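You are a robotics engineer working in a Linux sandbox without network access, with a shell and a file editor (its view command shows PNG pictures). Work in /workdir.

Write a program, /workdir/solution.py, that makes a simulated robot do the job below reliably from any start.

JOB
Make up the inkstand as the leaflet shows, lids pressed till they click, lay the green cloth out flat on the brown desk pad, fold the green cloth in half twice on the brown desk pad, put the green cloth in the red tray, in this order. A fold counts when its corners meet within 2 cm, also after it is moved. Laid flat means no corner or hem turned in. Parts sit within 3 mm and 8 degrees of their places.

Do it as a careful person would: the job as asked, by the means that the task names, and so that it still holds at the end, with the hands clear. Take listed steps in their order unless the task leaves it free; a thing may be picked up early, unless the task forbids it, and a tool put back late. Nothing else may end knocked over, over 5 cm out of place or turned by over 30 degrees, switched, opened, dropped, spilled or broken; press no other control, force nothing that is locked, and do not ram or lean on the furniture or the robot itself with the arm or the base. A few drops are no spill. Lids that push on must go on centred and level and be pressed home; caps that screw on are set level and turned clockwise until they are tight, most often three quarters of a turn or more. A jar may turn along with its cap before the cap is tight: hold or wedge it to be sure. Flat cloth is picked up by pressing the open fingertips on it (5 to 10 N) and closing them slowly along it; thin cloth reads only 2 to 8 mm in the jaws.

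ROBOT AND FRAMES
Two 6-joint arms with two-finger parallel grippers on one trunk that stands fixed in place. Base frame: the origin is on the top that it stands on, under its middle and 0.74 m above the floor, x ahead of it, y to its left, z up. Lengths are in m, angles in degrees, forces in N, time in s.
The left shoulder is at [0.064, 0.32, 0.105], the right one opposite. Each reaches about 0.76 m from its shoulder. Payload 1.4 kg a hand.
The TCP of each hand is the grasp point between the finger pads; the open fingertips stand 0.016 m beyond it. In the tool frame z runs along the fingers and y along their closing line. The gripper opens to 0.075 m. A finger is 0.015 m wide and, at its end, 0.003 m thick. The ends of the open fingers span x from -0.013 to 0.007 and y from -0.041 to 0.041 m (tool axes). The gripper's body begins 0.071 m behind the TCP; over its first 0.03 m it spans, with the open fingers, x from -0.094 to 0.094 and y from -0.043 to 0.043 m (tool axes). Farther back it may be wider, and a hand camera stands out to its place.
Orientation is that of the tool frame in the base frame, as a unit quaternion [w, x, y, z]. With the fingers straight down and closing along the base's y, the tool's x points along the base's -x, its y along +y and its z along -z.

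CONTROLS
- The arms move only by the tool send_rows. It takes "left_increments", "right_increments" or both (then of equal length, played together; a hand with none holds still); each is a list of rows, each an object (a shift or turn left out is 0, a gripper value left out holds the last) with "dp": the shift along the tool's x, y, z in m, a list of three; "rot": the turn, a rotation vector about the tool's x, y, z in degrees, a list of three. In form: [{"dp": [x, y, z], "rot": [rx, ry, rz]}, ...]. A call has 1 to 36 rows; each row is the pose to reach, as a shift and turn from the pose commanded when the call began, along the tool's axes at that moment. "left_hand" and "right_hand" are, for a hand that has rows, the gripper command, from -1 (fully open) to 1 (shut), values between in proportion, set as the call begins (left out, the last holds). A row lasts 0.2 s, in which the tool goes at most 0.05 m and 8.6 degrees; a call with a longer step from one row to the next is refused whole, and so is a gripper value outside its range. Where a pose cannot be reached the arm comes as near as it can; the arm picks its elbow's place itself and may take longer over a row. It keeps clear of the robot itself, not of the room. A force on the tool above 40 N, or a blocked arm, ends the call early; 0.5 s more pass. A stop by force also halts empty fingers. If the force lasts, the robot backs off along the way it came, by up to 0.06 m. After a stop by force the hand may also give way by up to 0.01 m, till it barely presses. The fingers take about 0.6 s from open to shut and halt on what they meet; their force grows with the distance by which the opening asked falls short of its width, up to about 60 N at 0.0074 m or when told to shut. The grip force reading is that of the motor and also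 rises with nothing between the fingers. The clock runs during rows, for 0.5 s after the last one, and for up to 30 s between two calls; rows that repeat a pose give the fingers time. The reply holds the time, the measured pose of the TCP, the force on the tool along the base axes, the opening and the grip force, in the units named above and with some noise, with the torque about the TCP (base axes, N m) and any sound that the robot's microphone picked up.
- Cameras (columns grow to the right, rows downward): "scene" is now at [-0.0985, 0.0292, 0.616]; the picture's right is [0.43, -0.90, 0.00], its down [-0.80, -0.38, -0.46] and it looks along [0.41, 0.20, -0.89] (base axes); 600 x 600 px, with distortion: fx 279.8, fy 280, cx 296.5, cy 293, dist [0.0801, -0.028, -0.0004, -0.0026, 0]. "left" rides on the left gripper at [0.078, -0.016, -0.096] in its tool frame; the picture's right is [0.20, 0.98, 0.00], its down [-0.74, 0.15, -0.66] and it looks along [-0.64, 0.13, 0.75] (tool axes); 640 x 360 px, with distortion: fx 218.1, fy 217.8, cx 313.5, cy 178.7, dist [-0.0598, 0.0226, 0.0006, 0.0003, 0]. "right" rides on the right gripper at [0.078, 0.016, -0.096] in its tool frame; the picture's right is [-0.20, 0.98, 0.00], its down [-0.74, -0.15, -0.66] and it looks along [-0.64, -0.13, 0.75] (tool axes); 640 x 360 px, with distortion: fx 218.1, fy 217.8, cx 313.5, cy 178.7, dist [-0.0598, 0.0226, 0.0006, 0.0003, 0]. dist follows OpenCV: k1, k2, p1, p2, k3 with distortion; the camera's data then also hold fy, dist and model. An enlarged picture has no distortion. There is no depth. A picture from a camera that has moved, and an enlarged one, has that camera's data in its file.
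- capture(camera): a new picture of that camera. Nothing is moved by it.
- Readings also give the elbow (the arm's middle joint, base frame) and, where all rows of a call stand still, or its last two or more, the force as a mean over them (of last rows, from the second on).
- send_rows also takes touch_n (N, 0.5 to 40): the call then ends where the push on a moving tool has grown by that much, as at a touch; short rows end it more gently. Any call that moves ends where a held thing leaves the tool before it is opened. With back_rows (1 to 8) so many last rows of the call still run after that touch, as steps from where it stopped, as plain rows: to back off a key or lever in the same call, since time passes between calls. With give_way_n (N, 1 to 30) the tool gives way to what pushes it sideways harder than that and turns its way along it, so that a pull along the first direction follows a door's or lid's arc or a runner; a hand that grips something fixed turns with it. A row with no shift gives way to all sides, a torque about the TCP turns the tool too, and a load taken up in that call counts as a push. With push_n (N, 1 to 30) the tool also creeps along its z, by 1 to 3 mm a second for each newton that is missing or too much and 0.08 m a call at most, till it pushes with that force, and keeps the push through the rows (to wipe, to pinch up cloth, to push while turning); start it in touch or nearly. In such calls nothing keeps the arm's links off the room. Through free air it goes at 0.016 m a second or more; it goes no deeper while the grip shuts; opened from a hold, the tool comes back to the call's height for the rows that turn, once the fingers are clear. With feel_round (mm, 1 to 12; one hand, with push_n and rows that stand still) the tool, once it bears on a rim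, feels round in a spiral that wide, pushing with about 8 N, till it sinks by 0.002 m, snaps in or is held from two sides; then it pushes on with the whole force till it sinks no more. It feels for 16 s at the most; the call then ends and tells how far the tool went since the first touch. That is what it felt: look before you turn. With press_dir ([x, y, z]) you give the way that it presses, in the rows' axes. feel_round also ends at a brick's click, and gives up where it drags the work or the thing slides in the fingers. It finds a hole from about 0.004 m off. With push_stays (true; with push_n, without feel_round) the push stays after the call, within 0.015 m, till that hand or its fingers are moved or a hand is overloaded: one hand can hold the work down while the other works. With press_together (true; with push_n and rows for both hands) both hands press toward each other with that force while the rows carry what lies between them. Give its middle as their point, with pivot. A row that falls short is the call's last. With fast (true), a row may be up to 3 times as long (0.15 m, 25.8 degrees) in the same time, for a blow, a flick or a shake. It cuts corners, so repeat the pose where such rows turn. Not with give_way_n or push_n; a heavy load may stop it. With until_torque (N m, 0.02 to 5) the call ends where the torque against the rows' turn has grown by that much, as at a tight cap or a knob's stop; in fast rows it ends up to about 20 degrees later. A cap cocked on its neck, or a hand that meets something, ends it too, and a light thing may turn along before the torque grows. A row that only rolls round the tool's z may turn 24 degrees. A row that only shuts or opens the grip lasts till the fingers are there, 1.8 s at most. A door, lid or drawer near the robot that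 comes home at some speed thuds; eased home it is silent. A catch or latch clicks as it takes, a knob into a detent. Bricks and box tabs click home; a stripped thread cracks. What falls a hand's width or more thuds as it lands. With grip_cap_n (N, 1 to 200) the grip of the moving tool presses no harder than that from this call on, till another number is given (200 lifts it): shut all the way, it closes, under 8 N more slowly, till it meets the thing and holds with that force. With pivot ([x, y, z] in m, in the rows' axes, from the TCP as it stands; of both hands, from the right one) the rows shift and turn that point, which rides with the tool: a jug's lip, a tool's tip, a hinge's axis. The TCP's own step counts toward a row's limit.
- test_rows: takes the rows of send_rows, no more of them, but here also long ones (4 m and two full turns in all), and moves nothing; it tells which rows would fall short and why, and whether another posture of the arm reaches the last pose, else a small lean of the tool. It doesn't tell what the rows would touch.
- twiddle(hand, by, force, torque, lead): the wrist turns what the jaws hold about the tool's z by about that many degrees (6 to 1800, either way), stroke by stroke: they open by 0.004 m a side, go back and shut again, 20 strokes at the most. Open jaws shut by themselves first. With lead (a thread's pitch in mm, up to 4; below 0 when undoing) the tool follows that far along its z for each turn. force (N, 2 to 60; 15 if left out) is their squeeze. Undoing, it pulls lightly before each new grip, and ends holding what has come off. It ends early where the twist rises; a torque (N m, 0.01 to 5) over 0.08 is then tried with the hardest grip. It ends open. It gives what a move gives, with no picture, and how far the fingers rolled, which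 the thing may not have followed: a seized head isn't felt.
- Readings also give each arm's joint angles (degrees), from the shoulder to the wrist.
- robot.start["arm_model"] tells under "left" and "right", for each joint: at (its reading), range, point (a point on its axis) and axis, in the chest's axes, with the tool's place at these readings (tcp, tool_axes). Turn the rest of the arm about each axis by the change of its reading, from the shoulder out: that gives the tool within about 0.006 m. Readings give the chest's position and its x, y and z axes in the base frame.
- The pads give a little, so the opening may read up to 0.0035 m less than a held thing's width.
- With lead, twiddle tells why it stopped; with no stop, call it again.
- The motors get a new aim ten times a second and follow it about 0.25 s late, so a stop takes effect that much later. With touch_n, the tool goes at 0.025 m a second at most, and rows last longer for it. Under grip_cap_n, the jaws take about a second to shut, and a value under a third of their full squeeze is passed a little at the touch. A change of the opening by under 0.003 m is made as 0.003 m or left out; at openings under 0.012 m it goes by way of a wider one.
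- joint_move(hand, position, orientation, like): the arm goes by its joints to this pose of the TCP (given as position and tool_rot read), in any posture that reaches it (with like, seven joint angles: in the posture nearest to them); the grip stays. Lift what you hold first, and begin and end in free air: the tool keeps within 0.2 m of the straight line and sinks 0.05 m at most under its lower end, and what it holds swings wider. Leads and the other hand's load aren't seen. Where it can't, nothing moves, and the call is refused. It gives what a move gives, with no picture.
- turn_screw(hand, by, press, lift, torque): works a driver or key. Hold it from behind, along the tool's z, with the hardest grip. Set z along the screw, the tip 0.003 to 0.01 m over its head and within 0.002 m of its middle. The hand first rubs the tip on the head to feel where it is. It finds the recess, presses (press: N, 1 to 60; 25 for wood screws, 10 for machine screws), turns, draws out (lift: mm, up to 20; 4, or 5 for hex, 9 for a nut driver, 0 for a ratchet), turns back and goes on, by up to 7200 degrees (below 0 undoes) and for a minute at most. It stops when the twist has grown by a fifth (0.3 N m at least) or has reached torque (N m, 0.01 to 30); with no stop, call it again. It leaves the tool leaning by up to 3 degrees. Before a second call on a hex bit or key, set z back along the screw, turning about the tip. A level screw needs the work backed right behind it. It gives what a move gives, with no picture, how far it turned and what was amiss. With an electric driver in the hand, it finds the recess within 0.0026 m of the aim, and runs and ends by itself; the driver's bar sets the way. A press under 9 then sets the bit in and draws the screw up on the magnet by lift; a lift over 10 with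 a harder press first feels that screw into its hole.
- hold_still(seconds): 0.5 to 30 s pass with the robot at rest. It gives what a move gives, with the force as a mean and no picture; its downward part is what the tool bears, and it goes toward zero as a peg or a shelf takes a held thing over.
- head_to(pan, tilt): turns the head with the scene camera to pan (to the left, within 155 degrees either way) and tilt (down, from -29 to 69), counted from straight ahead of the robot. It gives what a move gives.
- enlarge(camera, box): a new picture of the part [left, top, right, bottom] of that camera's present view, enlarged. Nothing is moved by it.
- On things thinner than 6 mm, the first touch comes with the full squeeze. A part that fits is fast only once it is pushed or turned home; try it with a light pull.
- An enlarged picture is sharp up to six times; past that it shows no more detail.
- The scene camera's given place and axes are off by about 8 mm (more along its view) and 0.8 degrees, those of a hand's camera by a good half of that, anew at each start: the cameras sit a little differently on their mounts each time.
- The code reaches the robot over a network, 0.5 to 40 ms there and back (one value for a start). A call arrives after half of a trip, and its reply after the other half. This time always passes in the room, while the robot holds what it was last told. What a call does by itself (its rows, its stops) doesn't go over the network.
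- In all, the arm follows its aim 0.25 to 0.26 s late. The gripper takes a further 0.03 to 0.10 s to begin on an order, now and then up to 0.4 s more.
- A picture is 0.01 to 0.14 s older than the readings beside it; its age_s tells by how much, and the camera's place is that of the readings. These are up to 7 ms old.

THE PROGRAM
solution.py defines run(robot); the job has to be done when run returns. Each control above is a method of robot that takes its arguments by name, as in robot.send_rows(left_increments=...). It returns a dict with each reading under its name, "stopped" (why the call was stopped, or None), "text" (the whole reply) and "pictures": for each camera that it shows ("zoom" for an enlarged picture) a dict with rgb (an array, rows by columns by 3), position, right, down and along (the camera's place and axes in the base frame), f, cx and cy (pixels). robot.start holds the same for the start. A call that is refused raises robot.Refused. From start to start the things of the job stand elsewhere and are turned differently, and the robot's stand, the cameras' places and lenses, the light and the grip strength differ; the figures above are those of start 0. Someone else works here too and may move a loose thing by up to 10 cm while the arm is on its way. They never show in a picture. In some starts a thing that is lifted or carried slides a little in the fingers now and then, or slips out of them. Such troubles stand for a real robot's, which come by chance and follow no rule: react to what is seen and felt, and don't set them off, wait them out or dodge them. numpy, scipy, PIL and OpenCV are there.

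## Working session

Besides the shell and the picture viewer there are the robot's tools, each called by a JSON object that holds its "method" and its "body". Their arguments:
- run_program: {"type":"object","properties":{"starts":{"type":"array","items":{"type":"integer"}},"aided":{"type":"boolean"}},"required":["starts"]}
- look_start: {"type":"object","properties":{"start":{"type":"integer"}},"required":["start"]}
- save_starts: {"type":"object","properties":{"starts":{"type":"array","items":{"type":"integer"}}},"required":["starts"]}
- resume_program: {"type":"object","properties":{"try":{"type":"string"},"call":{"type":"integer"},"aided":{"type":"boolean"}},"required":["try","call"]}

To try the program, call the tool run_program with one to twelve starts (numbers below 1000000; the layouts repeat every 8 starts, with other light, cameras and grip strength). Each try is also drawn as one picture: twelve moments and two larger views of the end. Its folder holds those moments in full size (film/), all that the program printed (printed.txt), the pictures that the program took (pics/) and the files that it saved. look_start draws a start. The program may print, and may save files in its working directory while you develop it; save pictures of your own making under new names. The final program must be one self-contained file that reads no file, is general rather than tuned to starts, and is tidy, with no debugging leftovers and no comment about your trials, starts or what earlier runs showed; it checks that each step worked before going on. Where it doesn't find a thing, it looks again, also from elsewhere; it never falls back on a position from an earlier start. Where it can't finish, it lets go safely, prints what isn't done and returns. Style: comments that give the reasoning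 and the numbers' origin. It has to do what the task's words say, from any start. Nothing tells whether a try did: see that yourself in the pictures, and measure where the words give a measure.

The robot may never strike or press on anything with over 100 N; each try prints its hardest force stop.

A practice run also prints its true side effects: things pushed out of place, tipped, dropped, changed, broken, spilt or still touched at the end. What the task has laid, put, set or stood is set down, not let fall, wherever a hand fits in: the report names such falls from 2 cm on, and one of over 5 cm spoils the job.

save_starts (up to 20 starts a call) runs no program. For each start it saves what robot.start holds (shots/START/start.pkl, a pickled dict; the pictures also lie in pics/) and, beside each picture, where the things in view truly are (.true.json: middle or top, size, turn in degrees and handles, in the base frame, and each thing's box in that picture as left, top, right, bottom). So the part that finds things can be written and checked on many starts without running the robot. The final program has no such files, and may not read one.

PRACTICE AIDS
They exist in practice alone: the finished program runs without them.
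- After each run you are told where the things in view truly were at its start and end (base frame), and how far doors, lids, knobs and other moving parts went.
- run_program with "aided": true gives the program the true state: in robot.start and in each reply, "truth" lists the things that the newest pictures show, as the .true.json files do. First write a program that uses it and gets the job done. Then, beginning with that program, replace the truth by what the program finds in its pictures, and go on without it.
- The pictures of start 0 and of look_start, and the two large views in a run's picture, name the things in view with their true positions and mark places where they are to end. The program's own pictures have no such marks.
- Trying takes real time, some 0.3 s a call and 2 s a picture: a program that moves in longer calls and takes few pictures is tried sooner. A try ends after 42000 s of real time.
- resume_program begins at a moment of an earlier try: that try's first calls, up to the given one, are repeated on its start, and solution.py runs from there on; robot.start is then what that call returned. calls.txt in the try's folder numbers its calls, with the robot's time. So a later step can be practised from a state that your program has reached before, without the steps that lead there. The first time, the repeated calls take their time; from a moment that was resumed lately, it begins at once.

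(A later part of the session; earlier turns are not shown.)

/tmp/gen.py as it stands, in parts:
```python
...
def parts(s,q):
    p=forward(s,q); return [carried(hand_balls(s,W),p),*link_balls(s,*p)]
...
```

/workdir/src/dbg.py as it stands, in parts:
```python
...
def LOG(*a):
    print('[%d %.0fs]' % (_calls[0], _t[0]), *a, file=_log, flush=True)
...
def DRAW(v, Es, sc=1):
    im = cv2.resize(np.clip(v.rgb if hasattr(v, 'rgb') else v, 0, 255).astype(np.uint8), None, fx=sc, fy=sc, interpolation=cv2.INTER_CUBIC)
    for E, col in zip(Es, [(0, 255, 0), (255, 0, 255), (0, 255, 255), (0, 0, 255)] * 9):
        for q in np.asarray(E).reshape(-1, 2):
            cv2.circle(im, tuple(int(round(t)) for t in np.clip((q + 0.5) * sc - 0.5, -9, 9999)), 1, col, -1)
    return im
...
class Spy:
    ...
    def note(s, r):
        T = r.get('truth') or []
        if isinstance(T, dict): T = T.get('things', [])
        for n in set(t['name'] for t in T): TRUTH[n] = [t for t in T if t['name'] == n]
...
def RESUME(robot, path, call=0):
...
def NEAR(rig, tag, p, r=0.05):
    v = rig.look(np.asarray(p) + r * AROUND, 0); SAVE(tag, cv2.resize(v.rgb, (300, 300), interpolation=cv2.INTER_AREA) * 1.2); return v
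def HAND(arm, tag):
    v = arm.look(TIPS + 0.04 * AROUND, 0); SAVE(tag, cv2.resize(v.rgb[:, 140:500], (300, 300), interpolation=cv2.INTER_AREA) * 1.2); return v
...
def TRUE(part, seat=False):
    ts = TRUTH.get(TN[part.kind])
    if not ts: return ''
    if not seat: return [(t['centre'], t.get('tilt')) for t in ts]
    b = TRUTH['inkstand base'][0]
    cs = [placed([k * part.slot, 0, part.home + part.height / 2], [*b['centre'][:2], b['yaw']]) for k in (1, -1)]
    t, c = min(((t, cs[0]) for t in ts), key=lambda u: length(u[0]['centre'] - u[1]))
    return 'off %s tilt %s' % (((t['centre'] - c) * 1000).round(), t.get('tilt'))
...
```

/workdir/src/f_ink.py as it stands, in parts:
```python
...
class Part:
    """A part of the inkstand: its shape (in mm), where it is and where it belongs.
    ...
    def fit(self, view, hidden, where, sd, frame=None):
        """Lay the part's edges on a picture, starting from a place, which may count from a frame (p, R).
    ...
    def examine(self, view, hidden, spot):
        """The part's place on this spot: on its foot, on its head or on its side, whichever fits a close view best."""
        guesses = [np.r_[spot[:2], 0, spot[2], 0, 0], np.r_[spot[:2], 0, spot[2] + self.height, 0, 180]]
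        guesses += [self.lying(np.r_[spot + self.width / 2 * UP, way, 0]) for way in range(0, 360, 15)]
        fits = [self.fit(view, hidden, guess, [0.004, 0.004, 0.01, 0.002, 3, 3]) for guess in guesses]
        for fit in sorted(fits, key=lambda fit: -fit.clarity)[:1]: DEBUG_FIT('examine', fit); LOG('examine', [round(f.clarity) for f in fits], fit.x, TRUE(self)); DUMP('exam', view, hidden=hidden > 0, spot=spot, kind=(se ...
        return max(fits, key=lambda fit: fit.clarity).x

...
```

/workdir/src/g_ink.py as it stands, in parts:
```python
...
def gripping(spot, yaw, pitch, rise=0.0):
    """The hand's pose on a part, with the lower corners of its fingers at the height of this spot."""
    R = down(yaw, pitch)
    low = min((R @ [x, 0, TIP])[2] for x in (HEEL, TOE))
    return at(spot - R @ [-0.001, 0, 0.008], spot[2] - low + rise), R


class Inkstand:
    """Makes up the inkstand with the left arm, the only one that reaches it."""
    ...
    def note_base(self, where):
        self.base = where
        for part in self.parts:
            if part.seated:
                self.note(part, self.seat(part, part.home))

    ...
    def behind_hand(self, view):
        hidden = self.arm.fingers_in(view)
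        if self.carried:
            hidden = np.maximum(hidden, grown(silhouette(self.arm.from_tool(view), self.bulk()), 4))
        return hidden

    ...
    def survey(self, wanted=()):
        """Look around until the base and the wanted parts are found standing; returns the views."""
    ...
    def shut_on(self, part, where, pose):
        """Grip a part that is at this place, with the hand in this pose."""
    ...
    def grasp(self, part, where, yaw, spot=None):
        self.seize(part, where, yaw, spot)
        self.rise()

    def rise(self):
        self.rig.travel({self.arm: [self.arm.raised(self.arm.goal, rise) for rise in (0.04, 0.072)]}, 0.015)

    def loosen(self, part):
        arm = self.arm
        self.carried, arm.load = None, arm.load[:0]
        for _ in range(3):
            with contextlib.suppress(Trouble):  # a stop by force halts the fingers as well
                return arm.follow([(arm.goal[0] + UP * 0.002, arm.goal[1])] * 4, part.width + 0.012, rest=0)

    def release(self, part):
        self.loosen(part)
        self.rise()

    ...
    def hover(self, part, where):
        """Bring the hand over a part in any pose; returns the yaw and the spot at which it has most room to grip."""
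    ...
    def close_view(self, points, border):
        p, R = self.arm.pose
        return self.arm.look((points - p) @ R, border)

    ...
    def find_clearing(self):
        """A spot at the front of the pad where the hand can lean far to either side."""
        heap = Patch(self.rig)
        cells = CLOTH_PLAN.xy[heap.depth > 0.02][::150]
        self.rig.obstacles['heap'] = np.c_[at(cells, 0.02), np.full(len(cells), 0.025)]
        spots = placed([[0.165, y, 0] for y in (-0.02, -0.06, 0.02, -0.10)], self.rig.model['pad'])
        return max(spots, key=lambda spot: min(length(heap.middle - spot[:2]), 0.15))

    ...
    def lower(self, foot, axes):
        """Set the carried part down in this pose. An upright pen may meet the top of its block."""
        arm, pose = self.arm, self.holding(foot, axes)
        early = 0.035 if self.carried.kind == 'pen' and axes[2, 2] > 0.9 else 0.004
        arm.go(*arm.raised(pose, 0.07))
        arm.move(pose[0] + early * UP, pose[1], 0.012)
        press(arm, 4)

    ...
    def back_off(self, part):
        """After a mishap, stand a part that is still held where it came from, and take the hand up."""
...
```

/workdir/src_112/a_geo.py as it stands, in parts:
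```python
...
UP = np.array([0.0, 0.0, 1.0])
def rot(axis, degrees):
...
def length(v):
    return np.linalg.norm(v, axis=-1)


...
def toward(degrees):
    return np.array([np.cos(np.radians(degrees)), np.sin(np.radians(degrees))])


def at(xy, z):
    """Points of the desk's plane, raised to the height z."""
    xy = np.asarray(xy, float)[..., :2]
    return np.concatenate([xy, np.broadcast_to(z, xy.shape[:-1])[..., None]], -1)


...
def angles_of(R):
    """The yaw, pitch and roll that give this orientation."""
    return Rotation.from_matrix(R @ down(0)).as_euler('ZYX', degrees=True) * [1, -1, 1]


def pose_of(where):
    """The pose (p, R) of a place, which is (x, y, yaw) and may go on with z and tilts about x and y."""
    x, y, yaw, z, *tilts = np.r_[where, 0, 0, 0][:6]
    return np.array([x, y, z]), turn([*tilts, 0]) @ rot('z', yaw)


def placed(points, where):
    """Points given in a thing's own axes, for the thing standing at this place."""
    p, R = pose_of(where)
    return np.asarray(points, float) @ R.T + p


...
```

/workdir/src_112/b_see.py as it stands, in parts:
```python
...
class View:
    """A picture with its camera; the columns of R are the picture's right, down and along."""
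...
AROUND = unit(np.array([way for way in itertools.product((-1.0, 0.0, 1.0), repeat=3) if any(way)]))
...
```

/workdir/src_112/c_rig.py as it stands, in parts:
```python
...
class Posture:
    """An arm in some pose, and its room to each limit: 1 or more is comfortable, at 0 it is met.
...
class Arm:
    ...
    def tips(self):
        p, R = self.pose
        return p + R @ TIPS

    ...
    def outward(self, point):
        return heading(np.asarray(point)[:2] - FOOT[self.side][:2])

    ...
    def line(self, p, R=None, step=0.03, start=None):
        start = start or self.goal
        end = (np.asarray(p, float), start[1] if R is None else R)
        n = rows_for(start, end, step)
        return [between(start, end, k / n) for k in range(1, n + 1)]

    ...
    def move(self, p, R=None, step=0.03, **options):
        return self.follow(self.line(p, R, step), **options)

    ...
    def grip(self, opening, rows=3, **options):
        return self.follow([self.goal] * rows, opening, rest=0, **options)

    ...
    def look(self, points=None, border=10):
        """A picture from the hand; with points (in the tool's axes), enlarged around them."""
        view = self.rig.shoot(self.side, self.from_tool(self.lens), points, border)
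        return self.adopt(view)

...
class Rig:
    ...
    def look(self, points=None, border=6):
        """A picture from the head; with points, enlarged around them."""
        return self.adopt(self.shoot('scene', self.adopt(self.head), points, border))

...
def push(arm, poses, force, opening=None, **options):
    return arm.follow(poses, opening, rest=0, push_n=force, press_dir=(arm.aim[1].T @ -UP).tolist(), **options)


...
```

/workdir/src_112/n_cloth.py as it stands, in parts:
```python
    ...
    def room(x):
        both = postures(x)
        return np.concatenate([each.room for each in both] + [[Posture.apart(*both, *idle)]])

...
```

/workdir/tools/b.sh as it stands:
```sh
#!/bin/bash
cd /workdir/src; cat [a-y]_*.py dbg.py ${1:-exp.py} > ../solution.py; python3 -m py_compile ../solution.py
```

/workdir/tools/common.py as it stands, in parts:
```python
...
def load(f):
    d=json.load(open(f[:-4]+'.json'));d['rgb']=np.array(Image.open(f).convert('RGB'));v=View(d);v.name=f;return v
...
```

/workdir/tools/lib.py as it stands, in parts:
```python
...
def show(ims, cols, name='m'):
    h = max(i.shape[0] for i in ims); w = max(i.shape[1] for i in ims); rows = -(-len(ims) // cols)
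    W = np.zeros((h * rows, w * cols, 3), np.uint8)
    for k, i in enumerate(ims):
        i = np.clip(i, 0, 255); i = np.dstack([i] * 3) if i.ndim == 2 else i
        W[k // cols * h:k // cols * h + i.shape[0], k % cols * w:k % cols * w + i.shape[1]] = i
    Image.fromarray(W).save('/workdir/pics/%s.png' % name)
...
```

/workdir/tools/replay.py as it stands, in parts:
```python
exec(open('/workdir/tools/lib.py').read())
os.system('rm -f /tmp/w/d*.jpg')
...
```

```bash
cd /workdir; cat > tools/drops.sh <<'E'
for d in /workdir/runs/$1_*; do echo ${d##*/}; grep -h "DROP\|TROUBLE\|FAILED\|RESULT\|LEAN" $d/log.txt | sed 's/TROUBLE dropped [^]]*] [0-9.]* //; s/TROUBLE //; s/  */ /g; s/, /,/g' | sed "s/'//g" | cut -c1-150 | awk '/DROP/ {printf "%s ", $0; next} {print}' | grep -v "inkwell ok"; done
E
bash tools/drops.sh 113
```

```text
113_start86
[116 191s] DROP gold lid 3 9 [119 194s] [([0.351,0.561,0.015],0),([0.242,0.622,0.015],0)]
[145 240s] RESULT gold lid ok 1
[151 253s] DROP gold lid 3 8 [154 256s] [([0.259,0.607,0.015],0),([0.108,0.706,0.056],0)]
[177 299s] RESULT gold lid ok 1
[182 311s] DROP steel socket 0 13 [185 314s] [([0.372,0.513,0.022],0),([0.255,0.516,0.022],0)]
[205 354s] RESULT steel socket ok 1
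[211 368s] DROP steel socket 2 5 [214 370s] [([0.109,0.756,0.029],0),([0.174,0.599,0.01],91)]
[240 421s] the fingers have missed the steel socket [pick,recover,grasp,seize,shut_on] 0.0 [([0.109,0.756,0.029],0),([0.174,0.599,0.01],91)]
[268 474s] the fingers have missed the steel socket [pick,recover,grasp,seize,shut_on] 0.0 [([0.109,0.756,0.029],0),([0.174,0.599,0.01],91)]
[296 526s] the fingers have missed the steel socket [pick,recover,grasp,seize,shut_on] 0.0 [([0.109,0.756,0.029],0),([0.174,0.599,0.01],91)]
[298 530s] RESULT steel socket FAILED
[303 542s] DROP copper shaker 0 8 [306 545s] [([0.35,0.549,0.017],90)]
[360 642s] RESULT copper shaker ok 1
[366 656s] DROP red pen 2 12 [369 658s] [([0.348,0.46,0.066],5),([0.249,0.569,0.017],83)]
[432 776s] LEAN red 0.2 share 0.75 1.00 [-0.2 -0.2] off [1. 1. 0.] tilt 0
[433 776s] RESULT red pen ok 1
113_start87
[102 171s] DROP gold lid 7 9 [110 183s] the fingers have missed the gold lid [place,grasp,seize,shut_on] 0.0189 [([0.189,0.605,0.01],180),([0.264,0.55,0.015],0)]
[155 269s] the fingers have missed the gold lid [pick,recover,grasp,seize,shut_on] 0.0 [([0.385,0.224,0.01],180),([0.264,0.55,0.015],0)]
[194 349s] RESULT gold lid ok 2
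[229 406s] the gold lid is not to be found [pick,recover,find_fallen] 0.0747 [([0.388,0.23,0.01],180),([0.111,0.609,0.056],0)]
[243 435s] the fingers have missed the gold lid [pick,recover,grasp,seize,shut_on] 0.0 [([0.388,0.23,0.01],180),([0.111,0.609,0.056],0)]
[258 457s] the hand cannot get at the gold lid [pick,recover,hover] 0.0751 [([0.388,0.23,0.01],180),([0.111,0.609,0.056],0)]
[259 457s] the hand cannot get at the gold lid [pick,recover,hover] 0.0751 [([0.388,0.23,0.01],180),([0.111,0.609,0.056],0)]
[259 457s] RESULT gold lid FAILED
[269 480s] DROP steel socket 2 9 [272 483s] [([0.318,0.551,0.022],0)]
[292 522s] RESULT steel socket ok 1
[297 535s] DROP steel socket 0 6 [300 538s] [([0.121,0.658,0.029],0),([0.24,0.503,0.022],0)]
[323 580s] RESULT steel socket ok 1
[329 593s] DROP copper shaker 1 7 [332 596s] [([0.273,0.519,0.028],0)]
[352 632s] RESULT copper shaker ok 1
[358 646s] DROP red pen 2 9 [361 648s] [([0.336,0.45,0.066],0),([0.345,0.576,0.011],90)]
[394 710s] the fingers have missed the red pen [pick,recover,stand_up,shut_on] 0.0241 [([0.336,0.45,0.066],0),([0.357,0.177,0.007],89)]
[415 746s] the red pen is not to be found [pick,recover,find_fallen] 0.0747 [([0.336,0.45,0.066],0),([0.348,0.176,0.006],90)]
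[434 782s] the red pen is not to be found [pick,recover,find_fallen] 0.0747 [([0.336,0.45,0.066],0),([0.348,0.176,0.006],90)]
[434 782s] RESULT red pen FAILED
[440 800s] DROP blue pen 1 10 [443 803s] [([0.336,0.45,0.066],0),([0.348,0.176,0.006],90)]
[509 922s] LEAN blue 2.2 share 0.79 0.74 [-0.9 2.1] off [253. -15. -13.] tilt 0
[517 934s] LEAN blue 0.6 share 0.80 0.71 [-0.1 -0.6] off [253. -15. -13.] tilt 0
[518 934s] RESULT blue pen ok 1
113_start88
[84 134s] the fingers have missed the blue inkwell [pick,grasp,seize,shut_on] 0.0 [([0.348,0.629,0.027],0),([0.108,0.586,0.034],0)]
[112 187s] DROP gold lid 3 11 [115 190s] [([0.282,0.6,0.015],0),([0.279,0.571,0.015],0)]
[137 231s] RESULT gold lid ok 1
[143 246s] DROP gold lid 2 9 [146 249s] [([0.108,0.586,0.056],0),([0.278,0.567,0.015],180)]
[186 324s] the fingers have missed the gold lid [pick,recover,grasp,seize,shut_on] 0.0052 [([0.108,0.586,0.056],0),([0.354,0.175,0.011],161)]
[202 352s] the fingers have missed the gold lid [pick,recover,grasp,seize,shut_on] 0.0 [([0.108,0.586,0.056],0),([0.352,0.171,0.01],180)]
[218 379s] the fingers have missed the gold lid [pick,recover,grasp,seize,shut_on] 0.0 [([0.108,0.586,0.056],0),([0.352,0.171,0.01],180)]
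[220 383s] RESULT gold lid FAILED
[226 397s] DROP steel socket 1 9 [229 400s] [([0.348,0.551,0.022],0),([0.259,0.522,0.022],0)]
[249 438s] RESULT steel socket ok 1
[255 451s] DROP steel socket 4 6 [263 463s] the fingers have missed the steel socket [place,grasp,seize,shut_on] 0.0 [([0.105,0.636,0.029],0),([0.202,0.465,0.01],91)]
[284 496s] the steel socket is not to be found [pick,recover,find_fallen] 0.0751 [([0.105,0.636,0.029],0),([0.202,0.465,0.01],91)]
[303 529s] the steel socket is not to be found [pick,recover,find_fallen] 0.0751 [([0.105,0.636,0.029],0),([0.202,0.465,0.01],91)]
[322 562s] the steel socket is not to be found [pick,recover,find_fallen] 0.0751 [([0.105,0.636,0.029],0),([0.202,0.465,0.01],91)]
[322 562s] RESULT steel socket FAILED
[328 579s] DROP copper shaker 1 7 [331 582s] [([0.284,0.536,0.028],0)]
[351 617s] RESULT copper shaker ok 1
[369 646s] LEAN red 0.6 share 0.81 0.97 [-0.4 -0.5] off [3. 0. 0.] tilt 0
[370 646s] RESULT red pen ok 0
113_start89
[101 166s] DROP gold lid 0 13 [104 169s] [([0.358,0.565,0.015],0),([0.287,0.573,0.015],0)]
[126 216s] RESULT gold lid ok 1
[132 231s] DROP gold lid 2 10 [135 234s] [([0.116,0.606,0.056],0),([0.248,0.571,0.015],0)]
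[170 301s] the fingers have missed the gold lid [pick,recover,grasp,seize,shut_on] 0.0192 [([0.116,0.606,0.056],0),([0.366,0.192,0.014],99)]
[191 334s] the gold lid is not to be found [pick,recover,find_fallen] 0.0749 [([0.116,0.606,0.056],0),([0.373,0.207,0.01],180)]
[210 368s] the gold lid is not to be found [pick,recover,find_fallen] 0.0749 [([0.116,0.606,0.056],0),([0.373,0.207,0.01],180)]
[210 368s] RESULT gold lid FAILED
[215 385s] DROP steel socket 0 9 [218 387s] [([0.37,0.518,0.022],0),([0.259,0.527,0.022],0)]
[238 429s] RESULT steel socket ok 1
[244 442s] DROP steel socket 1 6 [247 445s] [([0.119,0.657,0.029],0),([0.257,0.521,0.015],91)]
[273 496s] the fingers have missed the steel socket [pick,recover,grasp,seize,shut_on] 0.0 [([0.119,0.657,0.029],0),([0.257,0.521,0.015],91)]
[301 548s] the fingers have missed the steel socket [pick,recover,grasp,seize,shut_on] 0.0 [([0.119,0.657,0.029],0),([0.258,0.519,0.015],91)]
[322 579s] the steel socket is not to be found [pick,recover,find_fallen] 0.0749 [([0.119,0.657,0.029],0),([0.258,0.519,0.015],91)]
[322 579s] RESULT steel socket FAILED
[328 597s] DROP copper shaker 4 7 [336 609s] the fingers have missed the copper shaker [place,grasp,seize,shut_on] 0.0 [([0.199,0.564,0.023],0)]
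[360 649s] RESULT copper shaker ok 1
[378 679s] LEAN red 2.9 share 0.77 0.97 [-2.6 -1.3] off [-1. -2. 0.] tilt 3
[386 691s] LEAN red 2.5 share 0.79 0.89 [0.9 2.3] off [-3. 2. 0.] tilt 3
[394 703s] LEAN red 2.1 share 0.80 1.00 [-0.4 -2.1] off [1. 0. 0.] tilt 1
[402 714s] RESULT red pen ok 0
113_start90
[101 166s] DROP gold lid 0 8 [104 169s] [([0.337,0.568,0.015],0),([0.269,0.563,0.015],0)]
[126 210s] RESULT gold lid ok 1
[131 222s] DROP gold lid 0 10 [134 225s] [([0.107,0.597,0.056],0),([0.269,0.563,0.015],0)]
[157 266s] RESULT gold lid ok 1
[162 279s] DROP steel socket 0 9 [165 281s] [([0.361,0.519,0.022],0),([0.249,0.513,0.022],0)]
[185 322s] RESULT steel socket ok 1
[191 336s] DROP steel socket 4 6 [199 347s] the fingers have missed the steel socket [place,grasp,seize,shut_on] 0.0 [([0.107,0.647,0.029],0),([0.144,0.481,0.041],0)]
[227 403s] the fingers have missed the steel socket [pick,recover,grasp,seize,shut_on] 0.0 [([0.107,0.647,0.029],0),([0.144,0.481,0.041],0)]
[255 456s] the fingers have missed the steel socket [pick,recover,grasp,seize,shut_on] 0.0 [([0.107,0.647,0.029],0),([0.144,0.481,0.041],0)]
[283 509s] the fingers have missed the steel socket [pick,recover,grasp,seize,shut_on] 0.0 [([0.107,0.647,0.029],0),([0.144,0.481,0.041],0)]
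[285 512s] RESULT steel socket FAILED
[291 527s] DROP copper shaker 4 7 [297 533s] [([0.189,0.554,0.023],0)]
[322 580s] RESULT copper shaker ok 1
[340 608s] LEAN red 0.7 share 0.79 0.91 [-0. -0.7] off [1. 1. 0.] tilt 1
[341 608s] RESULT red pen ok 0
113_start91
[103 174s] DROP gold lid 8 11 [111 185s] the fingers have missed the gold lid [place,grasp,seize,shut_on] 0.0189 [([0.349,0.581,0.015],0),([0.166,0.614,0.014],90)]
[137 232s] the fingers have missed the gold lid [pick,recover,stand_up,shut_on] 0.0 [([0.349,0.581,0.015],0),([0.355,0.168,0.01],180)]
[175 309s] RESULT gold lid ok 2
[196 344s] the gold lid is not to be found [pick,recover,find_fallen] 0.0747 [([0.08,0.596,0.056],0),([0.355,0.168,0.01],180)]
[216 384s] the fingers have missed the gold lid [pick,recover,grasp,seize,shut_on] 0.0 [([0.08,0.596,0.056],0),([0.355,0.168,0.01],180)]
[237 419s] the gold lid is not to be found [pick,recover,find_fallen] 0.075 [([0.08,0.596,0.056],0),([0.355,0.168,0.01],180)]
[254 445s] the hand cannot get at the gold lid [pick,recover,hover] 0.0429 [([0.08,0.596,0.056],0),([0.355,0.168,0.01],180)]
[256 453s] RESULT gold lid FAILED
[262 467s] DROP steel socket 4 10 [265 470s] [([0.257,0.611,0.022],0),([0.253,0.537,0.022],0)]
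[285 508s] RESULT steel socket ok 1
[290 520s] DROP steel socket 0 5 [293 522s] [([0.068,0.645,0.029],0),([0.255,0.539,0.022],0)]
[315 562s] RESULT steel socket ok 1
[320 574s] DROP copper shaker 0 7 [323 576s] [([0.304,0.539,0.028],0)]
[343 613s] RESULT copper shaker ok 1
[349 627s] DROP red pen 2 8 [352 630s] [([0.344,0.481,0.066],0),([0.15,0.562,0.006],90)]
[450 811s] the fingers have missed the red pen [pick,grasp,seize,shut_on] 0.0 [([0.359,0.436,0.066],5),([0.306,0.528,0.011],90)]
[573 1045s] stopped in row 9 (left hand): the force on the tool passed its limit at 45 N (the readings are from after the stop); the commanded pose is
[598 1096s] stopped in row 9 (left hand): the force on the tool passed its limit at 54 N (the readings are from after the stop); the commanded pose is
[600 1099s] RESULT red pen FAILED
[607 1118s] DROP blue pen 0 10 [610 1121s] [([0.383,0.424,0.066],3),([0.282,0.439,0.016],83)]
[631 1156s] LEAN blue 1.1 share 0.76 0.69 [ 0.6 -0.9] off [2. 1. 0.] tilt 1
[632 1156s] RESULT blue pen ok 1
```

```bash
cd /workdir && cat > /tmp/ex.py <<'E'
exec(open('/workdir/tools/lib.py').read())
ims=[]
for f in sorted(glob.glob('/workdir/runs/113_*/exam*.pkl')):
    d=pickle.load(open(f,'rb')); im=np.array(Image.open(f.replace('exam','d').replace('.pkl','_examine.jpg')))[:,140:500]
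    im=cv2.resize(im,(160,160),interpolation=cv2.INTER_AREA); cv2.putText(im,f[-14:-12]+'/'+f[-7:-4],(2,12),0,0.45,(255,255,255),1); ims.append(im)
show(ims,9); print(len(ims))
E
python3 /tmp/ex.py
```

```text
39
```

View /workdir/pics/m.png

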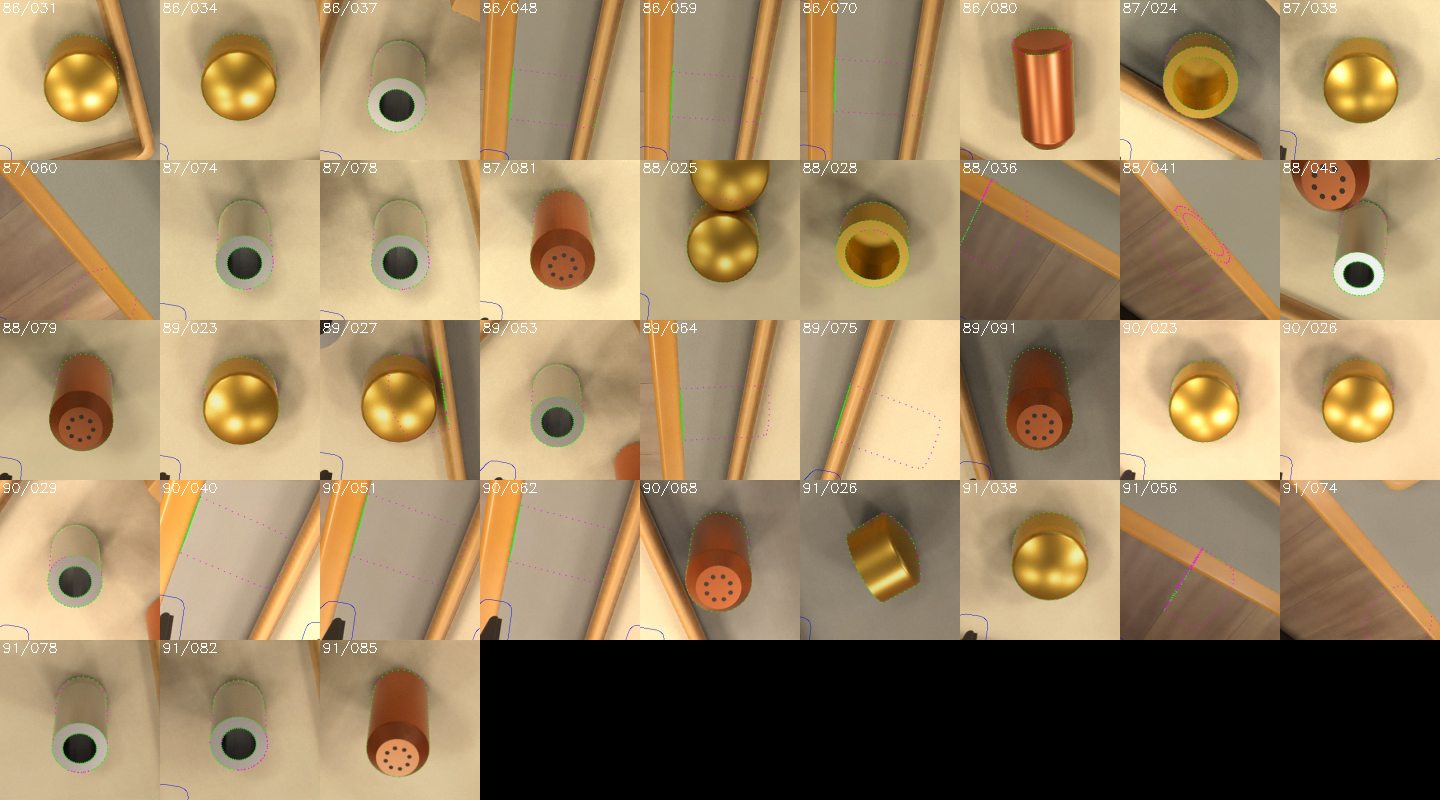

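```bash
cd /workdir && python3 - <<'E'
from PIL import Image
import glob
fs=['113_start86/d040','113_start86/d041','113_start88/d053','113_start89/d055']
ims=[Image.open(glob.glob('runs/%s_*.jpg'%f)[0]).crop((120,0,520,200)) for f in fs]
rg=sorted(glob.glob('runs/113_start*/d*_regrip.jpg')); print([r[14:21] for r in rg])
m=Image.new('RGB',(1600,200+400))
for i,im in enumerate(ims): m.paste(im,(i*400,0))
for i,f in enumerate(rg[:16]): m.paste(Image.open(f).resize((200,200)),(i%8*200,200+i//8*200))
m.save('pics/m.png')
E
grep -h -A9 "examine \[" runs/113_start87/log.txt | head -9 | cut -c1-200; grep -h -A9 "examine \[" runs/113_start91/log.txt | head -6 | cut -c1-200;  grep -h -A7 "fit 28 examine" runs/113_start88/log.txt | cut -c1-200
```

```text
['86/d081', '86/d093', '87/d025', '87/d026', '87/d092', '87/d124', '88/d029', '88/d030', '89/d028', '91/d027', '91/d096', '91/d108', '91/d119', '91/d130']
[118 195s] examine [43, 63, 0, 0, 0, 0, 0, 0, 0, 0, 0, 0, 0, 0, 0, 0, 0, 0, 0, 0, 0, 0, 0, 0, 0, 0] [  0.1941   0.6073   0.0001   0.0193   7.2021 179.1646] [([0.189, 0.605, 0.01], 180), ([0.264, 0.55,
[120 195s] hover 1.446141597237586 [0.1941 0.6073 0.0038] 20 0
[123 207s] picked gold lid 0.027 err [ 4.3  4.2 -0.2] tilt 180
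[133 225s] picked gold lid 0.0266 err [ 3.7 -1.  -0.5] tilt 179
[142 243s] picked gold lid 0.0263 err [ -4.7 -18.2   4. ] tilt 180
[151 258s] stood [([0.375, 0.223, 0.01], 180), ([0.264, 0.55, 0.015], 0)] err [ -7.1 -30.   -0.5] tilt 180
[151 258s] plan gold lid [  1.48   5.   -19.16  79.67]
[154 269s] picked gold lid 0.0 err [-17.1 -31.   -0.5] tilt 180
[155 269s] MARK ink155
[121 201s] examine [0, 0, 0, 1, 0, 0, 0, 0, 0, 0, 0, 0, 0, 0, 11, 13, 0, 0, 0, 0, 0, 0, 0, 0, 0, 0] [  0.1822   0.6221 195.       0.0144  18.0992 -87.7089] [([0.349, 0.581, 0.015], 0), ([0.166, 0.614,
[123 201s] hover 1.4135468737744776 [0.1737 0.6204 0.0055] 11.659609135846267 0
[126 214s] picked gold lid 0.027 err [6.9 8.2 0.5] tilt 91
[136 232s] picked gold lid 0.0 err [19.8 36.8  4. ] tilt 180
[137 232s] MARK ink137
[137 232s] TROUBLE the fingers have missed the gold lid ['pick', 'recover', 'stand_up', 'shut_on'] 0.0 [([0.349, 0.581, 0.015], 0), ([0.355, 0.168, 0.01], 180)]
[150 253s] fit 28 examine n 135 share 0.94 surprise 2.4 rms 0.42
[150 253s] examine [31, 104, 0, 0, 0, 0, 0, 0, 0, 0, 0, 0, 0, 0, 0, 0, 1, 0, 0, 0, 1, 0, 0, 0, 0, 0] [  0.2803   0.5716   0.0001   0.0238   6.1932 179.0929] [([0.108, 0.586, 0.056], 0), ([0.278, 0.567
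[152 253s] hover 1.369347343026692 [0.2803 0.5716 0.0083] 20 10
[155 265s] picked gold lid 0.0266 err [ 0.5  8.6 -0.7] tilt 180
[165 282s] picked gold lid 0.0268 err [ 2.1  5.5 -0.5] tilt 178
[174 299s] picked gold lid 0.0263 err [12.5 19.8  4. ] tilt 179
[182 313s] stood [([0.108, 0.586, 0.056], 0), ([0.351, 0.168, 0.01], 180)] err [14.9 29.2 -0.5] tilt 180
[182 313s] plan gold lid [  1.5    0.   -18.57  74.31]
```

View /workdir/pics/m.png

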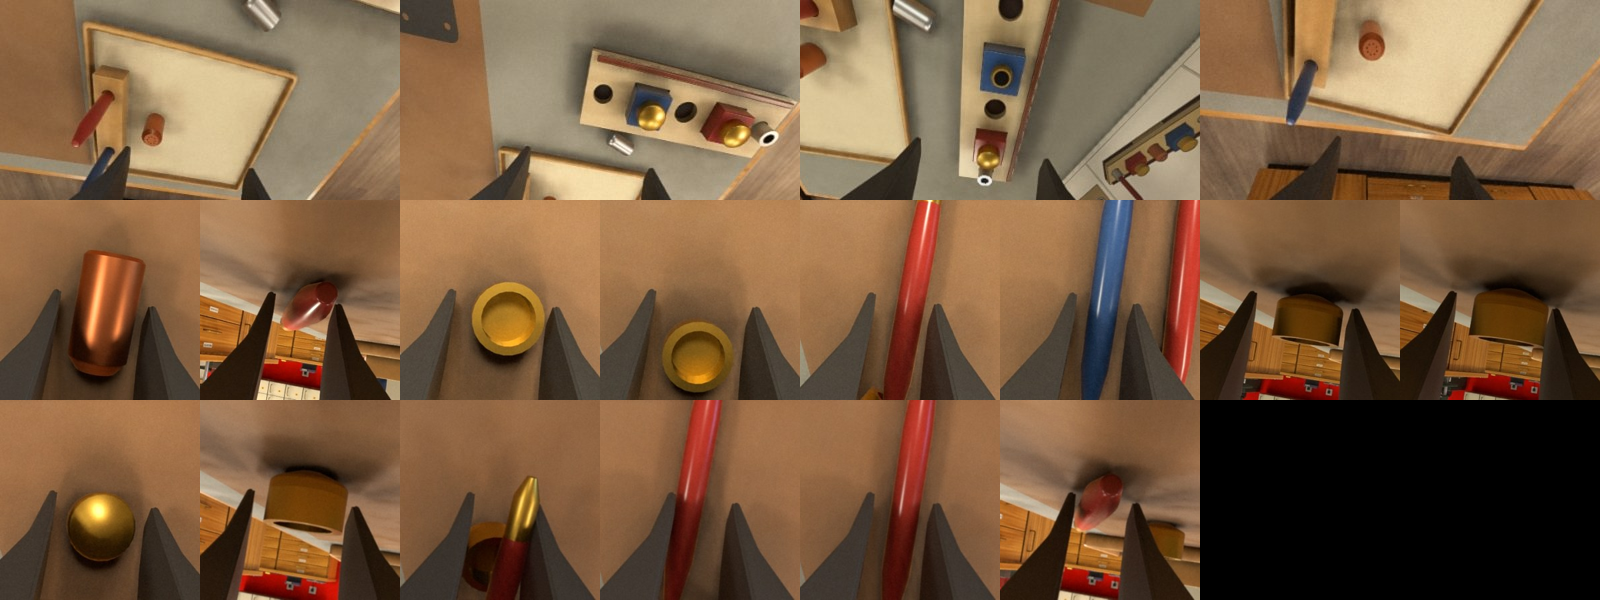

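```bash
cd /workdir && cat > src/exp_roll.txt <<'E'
def INK(robot, path):
    rig, extra = RESUME(robot, path); I = Inkstand(rig); states, base = extra['ink']
    for p, (where, seated, stood) in zip(I.parts, states): p.seated, p.stood = seated, stood; I.note(p, where)
    I.note_base(base); return rig, I
def main(robot):
    rig, I = INK(robot, '/workdir/runs/113_start88/mark_ink146.pkl'); arm = I.arm; part = I.parts[3]; I.back_off(part)
    I.survey([part]); where = part.where; clearing = I.find_clearing(); yaw = arm.outward(clearing) + 85
    for G, F, first, last in ((8, 4, 0, 0), (8, 4, -15, 30), (4, 2, -15, 30), (16, 8, -15, 30)):
        I.hover(part, where); middle = placed([0, 0, part.height / 2], where); view = I.close_view(middle + 0.03 * AROUND, 0)
        where = part.examine(view, I.behind_hand(view), at(middle, 0.0025))
        if length(where[4:]) < 45: break
        y, spot = I.hover(part, where); I.grasp(part, where, y, spot + 0.003 * UP)
        start = at(clearing[:2] + 0.03 * toward(yaw), part.height)
        I.lower(start, rot('z', yaw) @ rot('y', 180)); HAND(arm, 'roll')
        push(arm, [arm.goal] * 5, F, 0.0, grip_cap_n=G); LOG('grip', arm.SQ, arm.width, arm.tips)
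        for k in range(4):
            p, R = arm.goal
            push(arm, arm.line(p - at(0.016 * toward(yaw), 0), rot('z', yaw) @ rot('y', -last / 4) @ rot('z', -yaw) @ R, 0.002), F); HAND(arm, 'roll'); LOG('roll', G, F, k, arm.tips, arm.width, TRUE(part))
        where = np.r_[arm.tips[:2], 0, 0, 0, 0]
        I.release(part); arm.look(); LOG('left', TRUE(part))
E
tools/b.sh exp_roll.txt; ls runs/113_start88/*.pkl | head -3
```

```text
runs/113_start88/exam025.pkl
runs/113_start88/exam028.pkl
runs/113_start88/exam036.pkl
```

{"method": "resume_program", "body": {"try": "113_start88", "call": 146, "aided": true}}

```text
start 88: the program ran to its end; ended at 408 s after 98 calls; force stops 0; side effects: none; picture: runs/114_start88/film.png
truly, at the start (base frame, m): inkstand base middle [0.11, 0.538, 0.015], turned 94.0 degrees; inkwell middle [0.278, 0.631, 0.027], turned 97.0 degrees; pen socket middle [0.375, 0.525, 0.022], turned 92.0 degrees; desk pen middle [0.355, 0.474, 0.066], turned 92.0 degrees; inkwell middle [0.35, 0.634, 0.027], turned 88.0 degrees; pen socket middle [0.259, 0.522, 0.022], turned 92.0 degrees; desk pen middle [0.283, 0.471, 0.066], turned 92.0 degrees; sand shaker middle [0.317, 0.524, 0.028], turned 92.0 degrees; inkwell lid middle [0.351, 0.574, 0.015], turned 92.0 degrees; inkwell lid middle [0.279, 0.571, 0.015], turned 92.0 degrees; green cloth middle [0.185, 0.217, 0.025], its own corners [[0.276, 0.157, 0.006], [0.256, 0.236, 0.001], [0.128, 0.3, 0.001], [0.152, 0.144, 0.001]], 18% lying open; brown desk pad top [0.2, 0.215, 0.0], turned 90.0 degrees; red tray inside top [0.235, -0.137, 0.005], turned 90.0 degrees; inkstand leaflet middle [-0.139, 0.569, 0.133], turned 78.0 degrees; red tray middle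 [0.235, -0.137, 0.011], turned 90.0 degrees; inkstand parts tray middle [0.316, 0.558, 0.019], turned 92.0 degrees
truly, at the end (base frame, m): inkstand base middle [0.11, 0.538, 0.015], turned 94.0 degrees; inkwell middle [0.113, 0.49, 0.034], turned 93.0 degrees; inkwell middle [0.108, 0.586, 0.034], turned 94.0 degrees; pen socket middle [0.259, 0.522, 0.022], turned 92.0 degrees; desk pen middle [0.283, 0.471, 0.066], turned 92.0 degrees; inkwell lid middle [0.108, 0.586, 0.056], turned 159.0 degrees; inkwell lid middle [0.366, 0.194, 0.01], turned 17.0 degrees; green cloth middle [0.185, 0.217, 0.025], its own corners [[0.276, 0.157, 0.006], [0.256, 0.236, 0.001], [0.128, 0.3, 0.001], [0.152, 0.144, 0.001]], 18% lying open; brown desk pad top [0.2, 0.215, 0.0], turned 90.0 degrees; red tray inside top [0.235, -0.137, 0.005], turned 90.0 degrees; red tray middle [0.235, -0.137, 0.011], turned 90.0 degrees; inkstand parts tray middle [0.316, 0.558, 0.019], turned 92.0 degrees
```

```bash
cd /workdir; grep -v "fit\|hover" runs/114_*/log.txt | sed 's/(\[0.108, 0.586, 0.056\], 0), //; s/\(, 0\)\{5,\}/../' | cut -c1-200
```

```text
[149 252s] survey (0.33, 0.54, 0) [([0.278, 0.567, 0.015], 180)]
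[153 255s] examine [31, 100.., 1, 0, 0, 0, 0, 0] [  0.2802   0.5717   0.0001   0.0238   4.7286 179.0921] [([0.278, 0.567, 0.015], 180)]
[156 266s] picked gold lid 0.0268 err [ 0.3  8.7 -0.7] tilt 179
[164 279s] grip 9.1 0.0274 [0.3774 0.2235 0.0055]
[166 281s] roll 8 4 0 [0.3747 0.2123 0.0051] 0.0274 [([0.373, 0.212, 0.01], 179)]
[168 283s] roll 8 4 1 [0.3688 0.1983 0.0046] 0.0274 [([0.367, 0.198, 0.01], 179)]
[170 285s] roll 8 4 2 [0.3633 0.1843 0.004 ] 0.0274 [([0.362, 0.185, 0.01], 178)]
[172 288s] roll 8 4 3 [0.3564 0.1706 0.0038] 0.0274 [([0.355, 0.171, 0.01], 178)]
[175 291s] left [([0.355, 0.171, 0.01], 180)]
[177 295s] examine [17, 37..] [  0.3578   0.1756  -0.0001   0.0193  -7.326  179.6641] [([0.355, 0.171, 0.01], 180)]
[180 306s] picked gold lid 0.0266 err [ 3.9  6.6 -0.2] tilt 179
[187 318s] grip 9.5 0.0274 [0.3779 0.2204 0.0049]
[189 320s] roll 8 4 0 [0.3756 0.2122 0.0025] 0.0272 [([0.375, 0.215, 0.01], 174)]
[191 322s] roll 8 4 1 [0.3714 0.2001 0.0017] 0.0272 [([0.371, 0.202, 0.01], 167)]
[193 324s] roll 8 4 2 [0.367  0.1895 0.0008] 0.0272 [([0.366, 0.191, 0.011], 157)]
[195 326s] roll 8 4 3 [0.3618 0.178  0.0009] 0.0272 [([0.36, 0.178, 0.012], 149)]
[198 330s] left [([0.363, 0.183, 0.01], 180)]
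[200 334s] examine [28, 41..] [  0.3658   0.1891  -0.0001   0.0188  -3.5956 179.7163] [([0.363, 0.183, 0.01], 180)]
[203 345s] picked gold lid 0.0265 err [ 2.9  6.1 -0.7] tilt 180
[210 357s] grip 6.7 0.0272 [0.3772 0.2223 0.0049]
[212 359s] roll 4 2 0 [0.3741 0.2126 0.0042] 0.0272 [([0.373, 0.214, 0.01], 171)]
[214 361s] roll 4 2 1 [0.3689 0.1993 0.0039] 0.0272 [([0.367, 0.2, 0.011], 164)]
[216 363s] roll 4 2 2 [0.3645 0.189  0.0031] 0.0272 [([0.363, 0.189, 0.011], 156)]
[218 365s] roll 4 2 3 [0.3586 0.176  0.0032] 0.0272 [([0.357, 0.175, 0.012], 151)]
[221 369s] left [([0.359, 0.18, 0.01], 180)]
[223 373s] examine [28, 45.., 1, 0, 0, 1, 0, 0, 0, 0, 0, 0, 0, 0, 0, 0, 0, 0, 0] [  0.3626   0.1849  -0.0001   0.0189  -2.792  179.6845] [([0.359, 0.18, 0.01], 180)]
[226 384s] picked gold lid 0.0265 err [ 3.6  4.9 -0.6] tilt 180
[233 396s] grip 19.8 0.0266 [0.376  0.2227 0.0066]
[235 398s] roll 16 8 0 [0.3746 0.2192 0.0056] 0.0266 [([0.374, 0.221, 0.01], 170)]
[237 400s] roll 16 8 1 [0.3713 0.2057 0.0053] 0.0266 [([0.371, 0.207, 0.011], 162)]
[239 402s] roll 16 8 2 [0.3677 0.1961 0.005 ] 0.0266 [([0.367, 0.197, 0.011], 154)]
[241 404s] roll 16 8 3 [0.3635 0.1869 0.0055] 0.0266 [([0.363, 0.188, 0.012], 145)]
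[244 408s] left [([0.366, 0.194, 0.01], 180)]
```

```bash
cd /workdir && cat > src/exp_roll.txt <<'E'
def INK(robot, path):
    rig, extra = RESUME(robot, path); I = Inkstand(rig); states, base = extra['ink']
    for p, (where, seated, stood) in zip(I.parts, states): p.seated, p.stood = seated, stood; I.note(p, where)
    I.note_base(base); return rig, I
def main(robot):
    rig, I = INK(robot, '/workdir/runs/113_start88/mark_ink146.pkl'); arm = I.arm; part = I.parts[3]; I.back_off(part)
    I.survey([part]); where = part.where; clearing = I.find_clearing(); yaw = arm.outward(clearing) + 85
    for first, last, tilt in ((49, -39, 92), (50, -40, 90), (51, -42, 87), (52, -44, 84)):
        I.hover(part, where); middle = placed([0, 0, part.height / 2], where); view = I.close_view(middle + 0.03 * AROUND, 0)
        t = min(TRUTH['inkwell lid'], key=lambda t: length(np.array(t['centre']) - middle)); middle = np.array(t['centre']) + [0.003, 0.006, 0]
        where = part.examine(view, I.behind_hand(view), at(middle, 0.0025))
        if length(where[4:]) < 135: break
        I.grasp(part, where, *I.hover(part, where))
        where = np.r_[clearing[:2], yaw, part.height, -180 * toward(yaw + 90)]
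        I.lower(*pose_of(where)); I.loosen(part)
        pose = gripping(at(clearing[:2] - 0.005 * toward(yaw), 0.008), yaw, first)
        arm.move(*pose, 0.005, free=False); LOG('first', angles_of(arm.pose[1]), arm.force, Posture(arm, arm.pose).room[-2]); I.shut_on(part, where, pose); I.rise()
        foot, axes = pose_of(np.r_[clearing[:2], yaw, 0.014, -tilt * toward(yaw + 90)])
        I.lower(foot, axes); HAND(arm, 'laid'); LOG('laid', angles_of(arm.pose[1]), arm.force, Posture(arm, arm.pose).room[-2], TRUE(part)); NEAR(rig, 'laid', clearing, 0.12)
        I.loosen(part); arm.grip(0.04); HAND(arm, 'laid'); LOG('loose', TRUE(part))
        where = np.r_[arm.tips[:2], 0, 0, 0, 0]
        I.rise()
E
tools/b.sh exp_roll.txt
```

```text
(no output)
```

{"method": "resume_program", "body": {"try": "113_start88", "call": 146, "aided": true}}

```text
start 88: the program ran to its end; ended at 437 s after 101 calls; force stops 0; side effects: none; picture: runs/115_start88/film.png
truly, at the start (base frame, m): inkstand base middle [0.11, 0.538, 0.015], turned 94.0 degrees; inkwell middle [0.278, 0.631, 0.027], turned 97.0 degrees; pen socket middle [0.375, 0.525, 0.022], turned 92.0 degrees; desk pen middle [0.355, 0.474, 0.066], turned 92.0 degrees; inkwell middle [0.35, 0.634, 0.027], turned 88.0 degrees; pen socket middle [0.259, 0.522, 0.022], turned 92.0 degrees; desk pen middle [0.283, 0.471, 0.066], turned 92.0 degrees; sand shaker middle [0.317, 0.524, 0.028], turned 92.0 degrees; inkwell lid middle [0.351, 0.574, 0.015], turned 92.0 degrees; inkwell lid middle [0.279, 0.571, 0.015], turned 92.0 degrees; green cloth middle [0.185, 0.217, 0.025], its own corners [[0.276, 0.157, 0.006], [0.256, 0.236, 0.001], [0.128, 0.3, 0.001], [0.152, 0.144, 0.001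]], 18% lying open; brown desk pad top [0.2, 0.215, 0.0], turned 90.0 degrees; red tray inside top [0.235, -0.137, 0.005], turned 90.0 degrees; inkstand leaflet middle [-0.139, 0.569, 0.133], turned 78.0 degrees; red tray middle [0.235, -0.137, 0.011], turned 90.0 degrees; inkstand parts tray middle [0.316, 0.558, 0.019], turned 92.0 degrees
truly, at the end (base frame, m): inkstand base middle [0.11, 0.538, 0.015], turned 94.0 degrees; inkwell middle [0.113, 0.49, 0.034], turned 93.0 degrees; pen socket middle [0.375, 0.525, 0.022], turned 92.0 degrees; desk pen middle [0.355, 0.474, 0.066], turned 92.0 degrees; inkwell middle [0.108, 0.586, 0.034], turned 94.0 degrees; pen socket middle [0.259, 0.522, 0.022], turned 92.0 degrees; desk pen middle [0.283, 0.471, 0.066], turned 92.0 degrees; sand shaker middle [0.317, 0.524, 0.028], turned 92.0 degrees; inkwell lid middle [0.108, 0.586, 0.056], turned 159.0 degrees; inkwell lid middle [0.35, 0.162, 0.01], turned -7.0 degrees; green cloth middle [0.185, 0.217, 0.025], its own corners [[0.276, 0.157, 0.006], [0.256, 0.236, 0.001], [0.128, 0.3, 0.001], [0.152, 0.144, 0.001]], 18% lying open; brown desk pad top [0.2, 0.215, 0.0], turned 90.0 degrees; red tray inside top [0.235, -0.137, 0.005], turned 90.0 degrees; red tray middle [0.235, -0.137, 0.011], turned 90.0 degrees; inkstand parts tray middle [0.316, 0.558, 0.019], turned 92.0 degrees
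```

```bash
cd /workdir; grep -v "fit\|hover" runs/115_*/log.txt | sed 's/(\[0.108, 0.586, 0.056\], 0), //; s/\(, 0\)\{5,\}/../' | cut -c1-200
```

```text
[149 252s] survey (0.33, 0.54, 0) [([0.278, 0.567, 0.015], 180)]
[153 255s] examine [25, 104.., 1, 0, 0, 0, 0, 0] [  0.28     0.5718   0.0001   0.0239   6.0921 179.026 ] [([0.278, 0.567, 0.015], 180)]
[156 265s] picked gold lid 0.0266 err [ 1.1  7.8 -0.6] tilt 180
[164 280s] first [67.1259 48.8119 -0.4167] [0.4 0.2 1. ] 0.5300368354460027
[165 282s] picked gold lid 0.0266 err [ 2.   6.8 -0.5] tilt 180
[171 293s] laid [ 67.3147 -40.6149   0.3898] [0.9 1.4 4.3] 2.221134088601134 [([0.357, 0.182, 0.014], 91)]
[175 296s] loose [([0.349, 0.164, 0.01], 180)]
[178 302s] examine [28, 34.., 1, 0, 0, 0, 0, 0, 0, 0, 0] [  0.3522   0.169   -0.0001   0.0194  -2.7469 179.6715] [([0.349, 0.164, 0.01], 180)]
[181 312s] picked gold lid 0.0266 err [ 3.2  6.  -0.1] tilt 180
[188 327s] first [66.9236 49.5233  0.265 ] [-2.5  2.5 -0.8] 0.40460683613205706
[189 329s] picked gold lid 0.0263 err [ 3.   3.8 -0.5] tilt 180
[195 340s] laid [ 67.5744 -41.9312   0.6985] [0.7 0.1 5.3] 2.0523834585129235 [([0.358, 0.183, 0.014], 89)]
[199 342s] loose [([0.348, 0.164, 0.01], 180)]
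[202 348s] examine [31, 34.., 1, 0, 0, 0, 0, 0, 0, 0] [  0.3509   0.1689  -0.0001   0.0194  -4.5721 179.7181] [([0.348, 0.164, 0.01], 180)]
[205 359s] picked gold lid 0.0268 err [ 2.9  5.9 -0.1] tilt 180
[212 373s] first [66.4663 50.8733 -0.1529] [-1.5  2.2 -0.6] 0.06851282755911889
[213 375s] picked gold lid 0.0268 err [ 2.   4.8 -0.5] tilt 178
[218 385s] laid [ 67.6707 -43.6173   0.2739] [-1.2  1.1  4.3] 1.8477329733702128 [([0.358, 0.182, 0.015], 86)]
[222 387s] loose [([0.347, 0.161, 0.01], 180)]
[225 394s] examine [31, 37.., 2, 0, 0, 0, 0, 0, 0] [  0.3498   0.1655  -0.0001   0.0193  -5.4693 179.6913] [([0.347, 0.161, 0.01], 180)]
[228 404s] picked gold lid 0.0266 err [ 2.9  6.5 -0.2] tilt 178
[235 419s] first [66.3461 51.8432  0.4704] [-1.8  3.1 -0.3] -0.03553786752267009
[236 421s] picked gold lid 0.0259 err [ 2.   3.8 -0.5] tilt 180
[242 432s] laid [ 66.93   -45.4891   0.0996] [6.  4.1 8.4] 1.5424520837244937 [([0.357, 0.182, 0.015], 83)]
[246 435s] loose [([0.35, 0.162, 0.01], 180)]
```

```bash
cd /workdir && cat > /tmp/ex.py <<'E'
exec(open('/workdir/tools/lib.py').read())
ims=[]
fs=sorted(glob.glob('/workdir/runs/11[45]_*/exam*.pkl'))[::2]+['/workdir/runs/113_start%s/exam%s.pkl'%tuple(k.split('/')) for k in ('87/024','91/026','89/027','86/034')]
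for f in fs:
    d=pickle.load(open(f,'rb')); v=View.__new__(View); v.__dict__=d['view']; v.rgb=v.rgb.astype(np.float32); h=d['hidden'].astype(np.float32)
    P=Part(*d['kind'],0); x=P.examine(v,h,d['spot']); fit=P.fit(v,h,x,[0.001,0.001,0.01,0.001,1,1]); uv=fit.outline(fit.x)[:,0]
    ims.append(DRAW(v,[uv[fit.found],uv[~fit.found]],1.5)[90:450,300:660]); print(x, fit.found.reshape(-1,48).sum(1))
show(ims,4)
E
python3 /tmp/ex.py
```

```text
[  0.2802   0.5717   0.0001   0.0238   4.7286 179.0921] [47 48 42]
[  0.3658   0.1891  -0.0001   0.0188  -3.5956 179.7163] [22 48 43]
[  0.28     0.5718   0.0001   0.0239   6.0921 179.026 ] [47 48 41]
[  0.3509   0.1689  -0.0001   0.0194  -4.5721 179.7181] [19 48 41]
[  0.1941   0.6073   0.0001   0.0193   7.2021 179.1646] [26 48 46]
[  0.1822   0.6221 195.       0.0144  18.0992 -87.7089] [37]
[ 0.2201  0.5695 -0.      0.0208 11.412  90.1771] [18 44 46]
[ 0.2497  0.6093 -0.      0.003  -0.0769  0.5144] [45]
```

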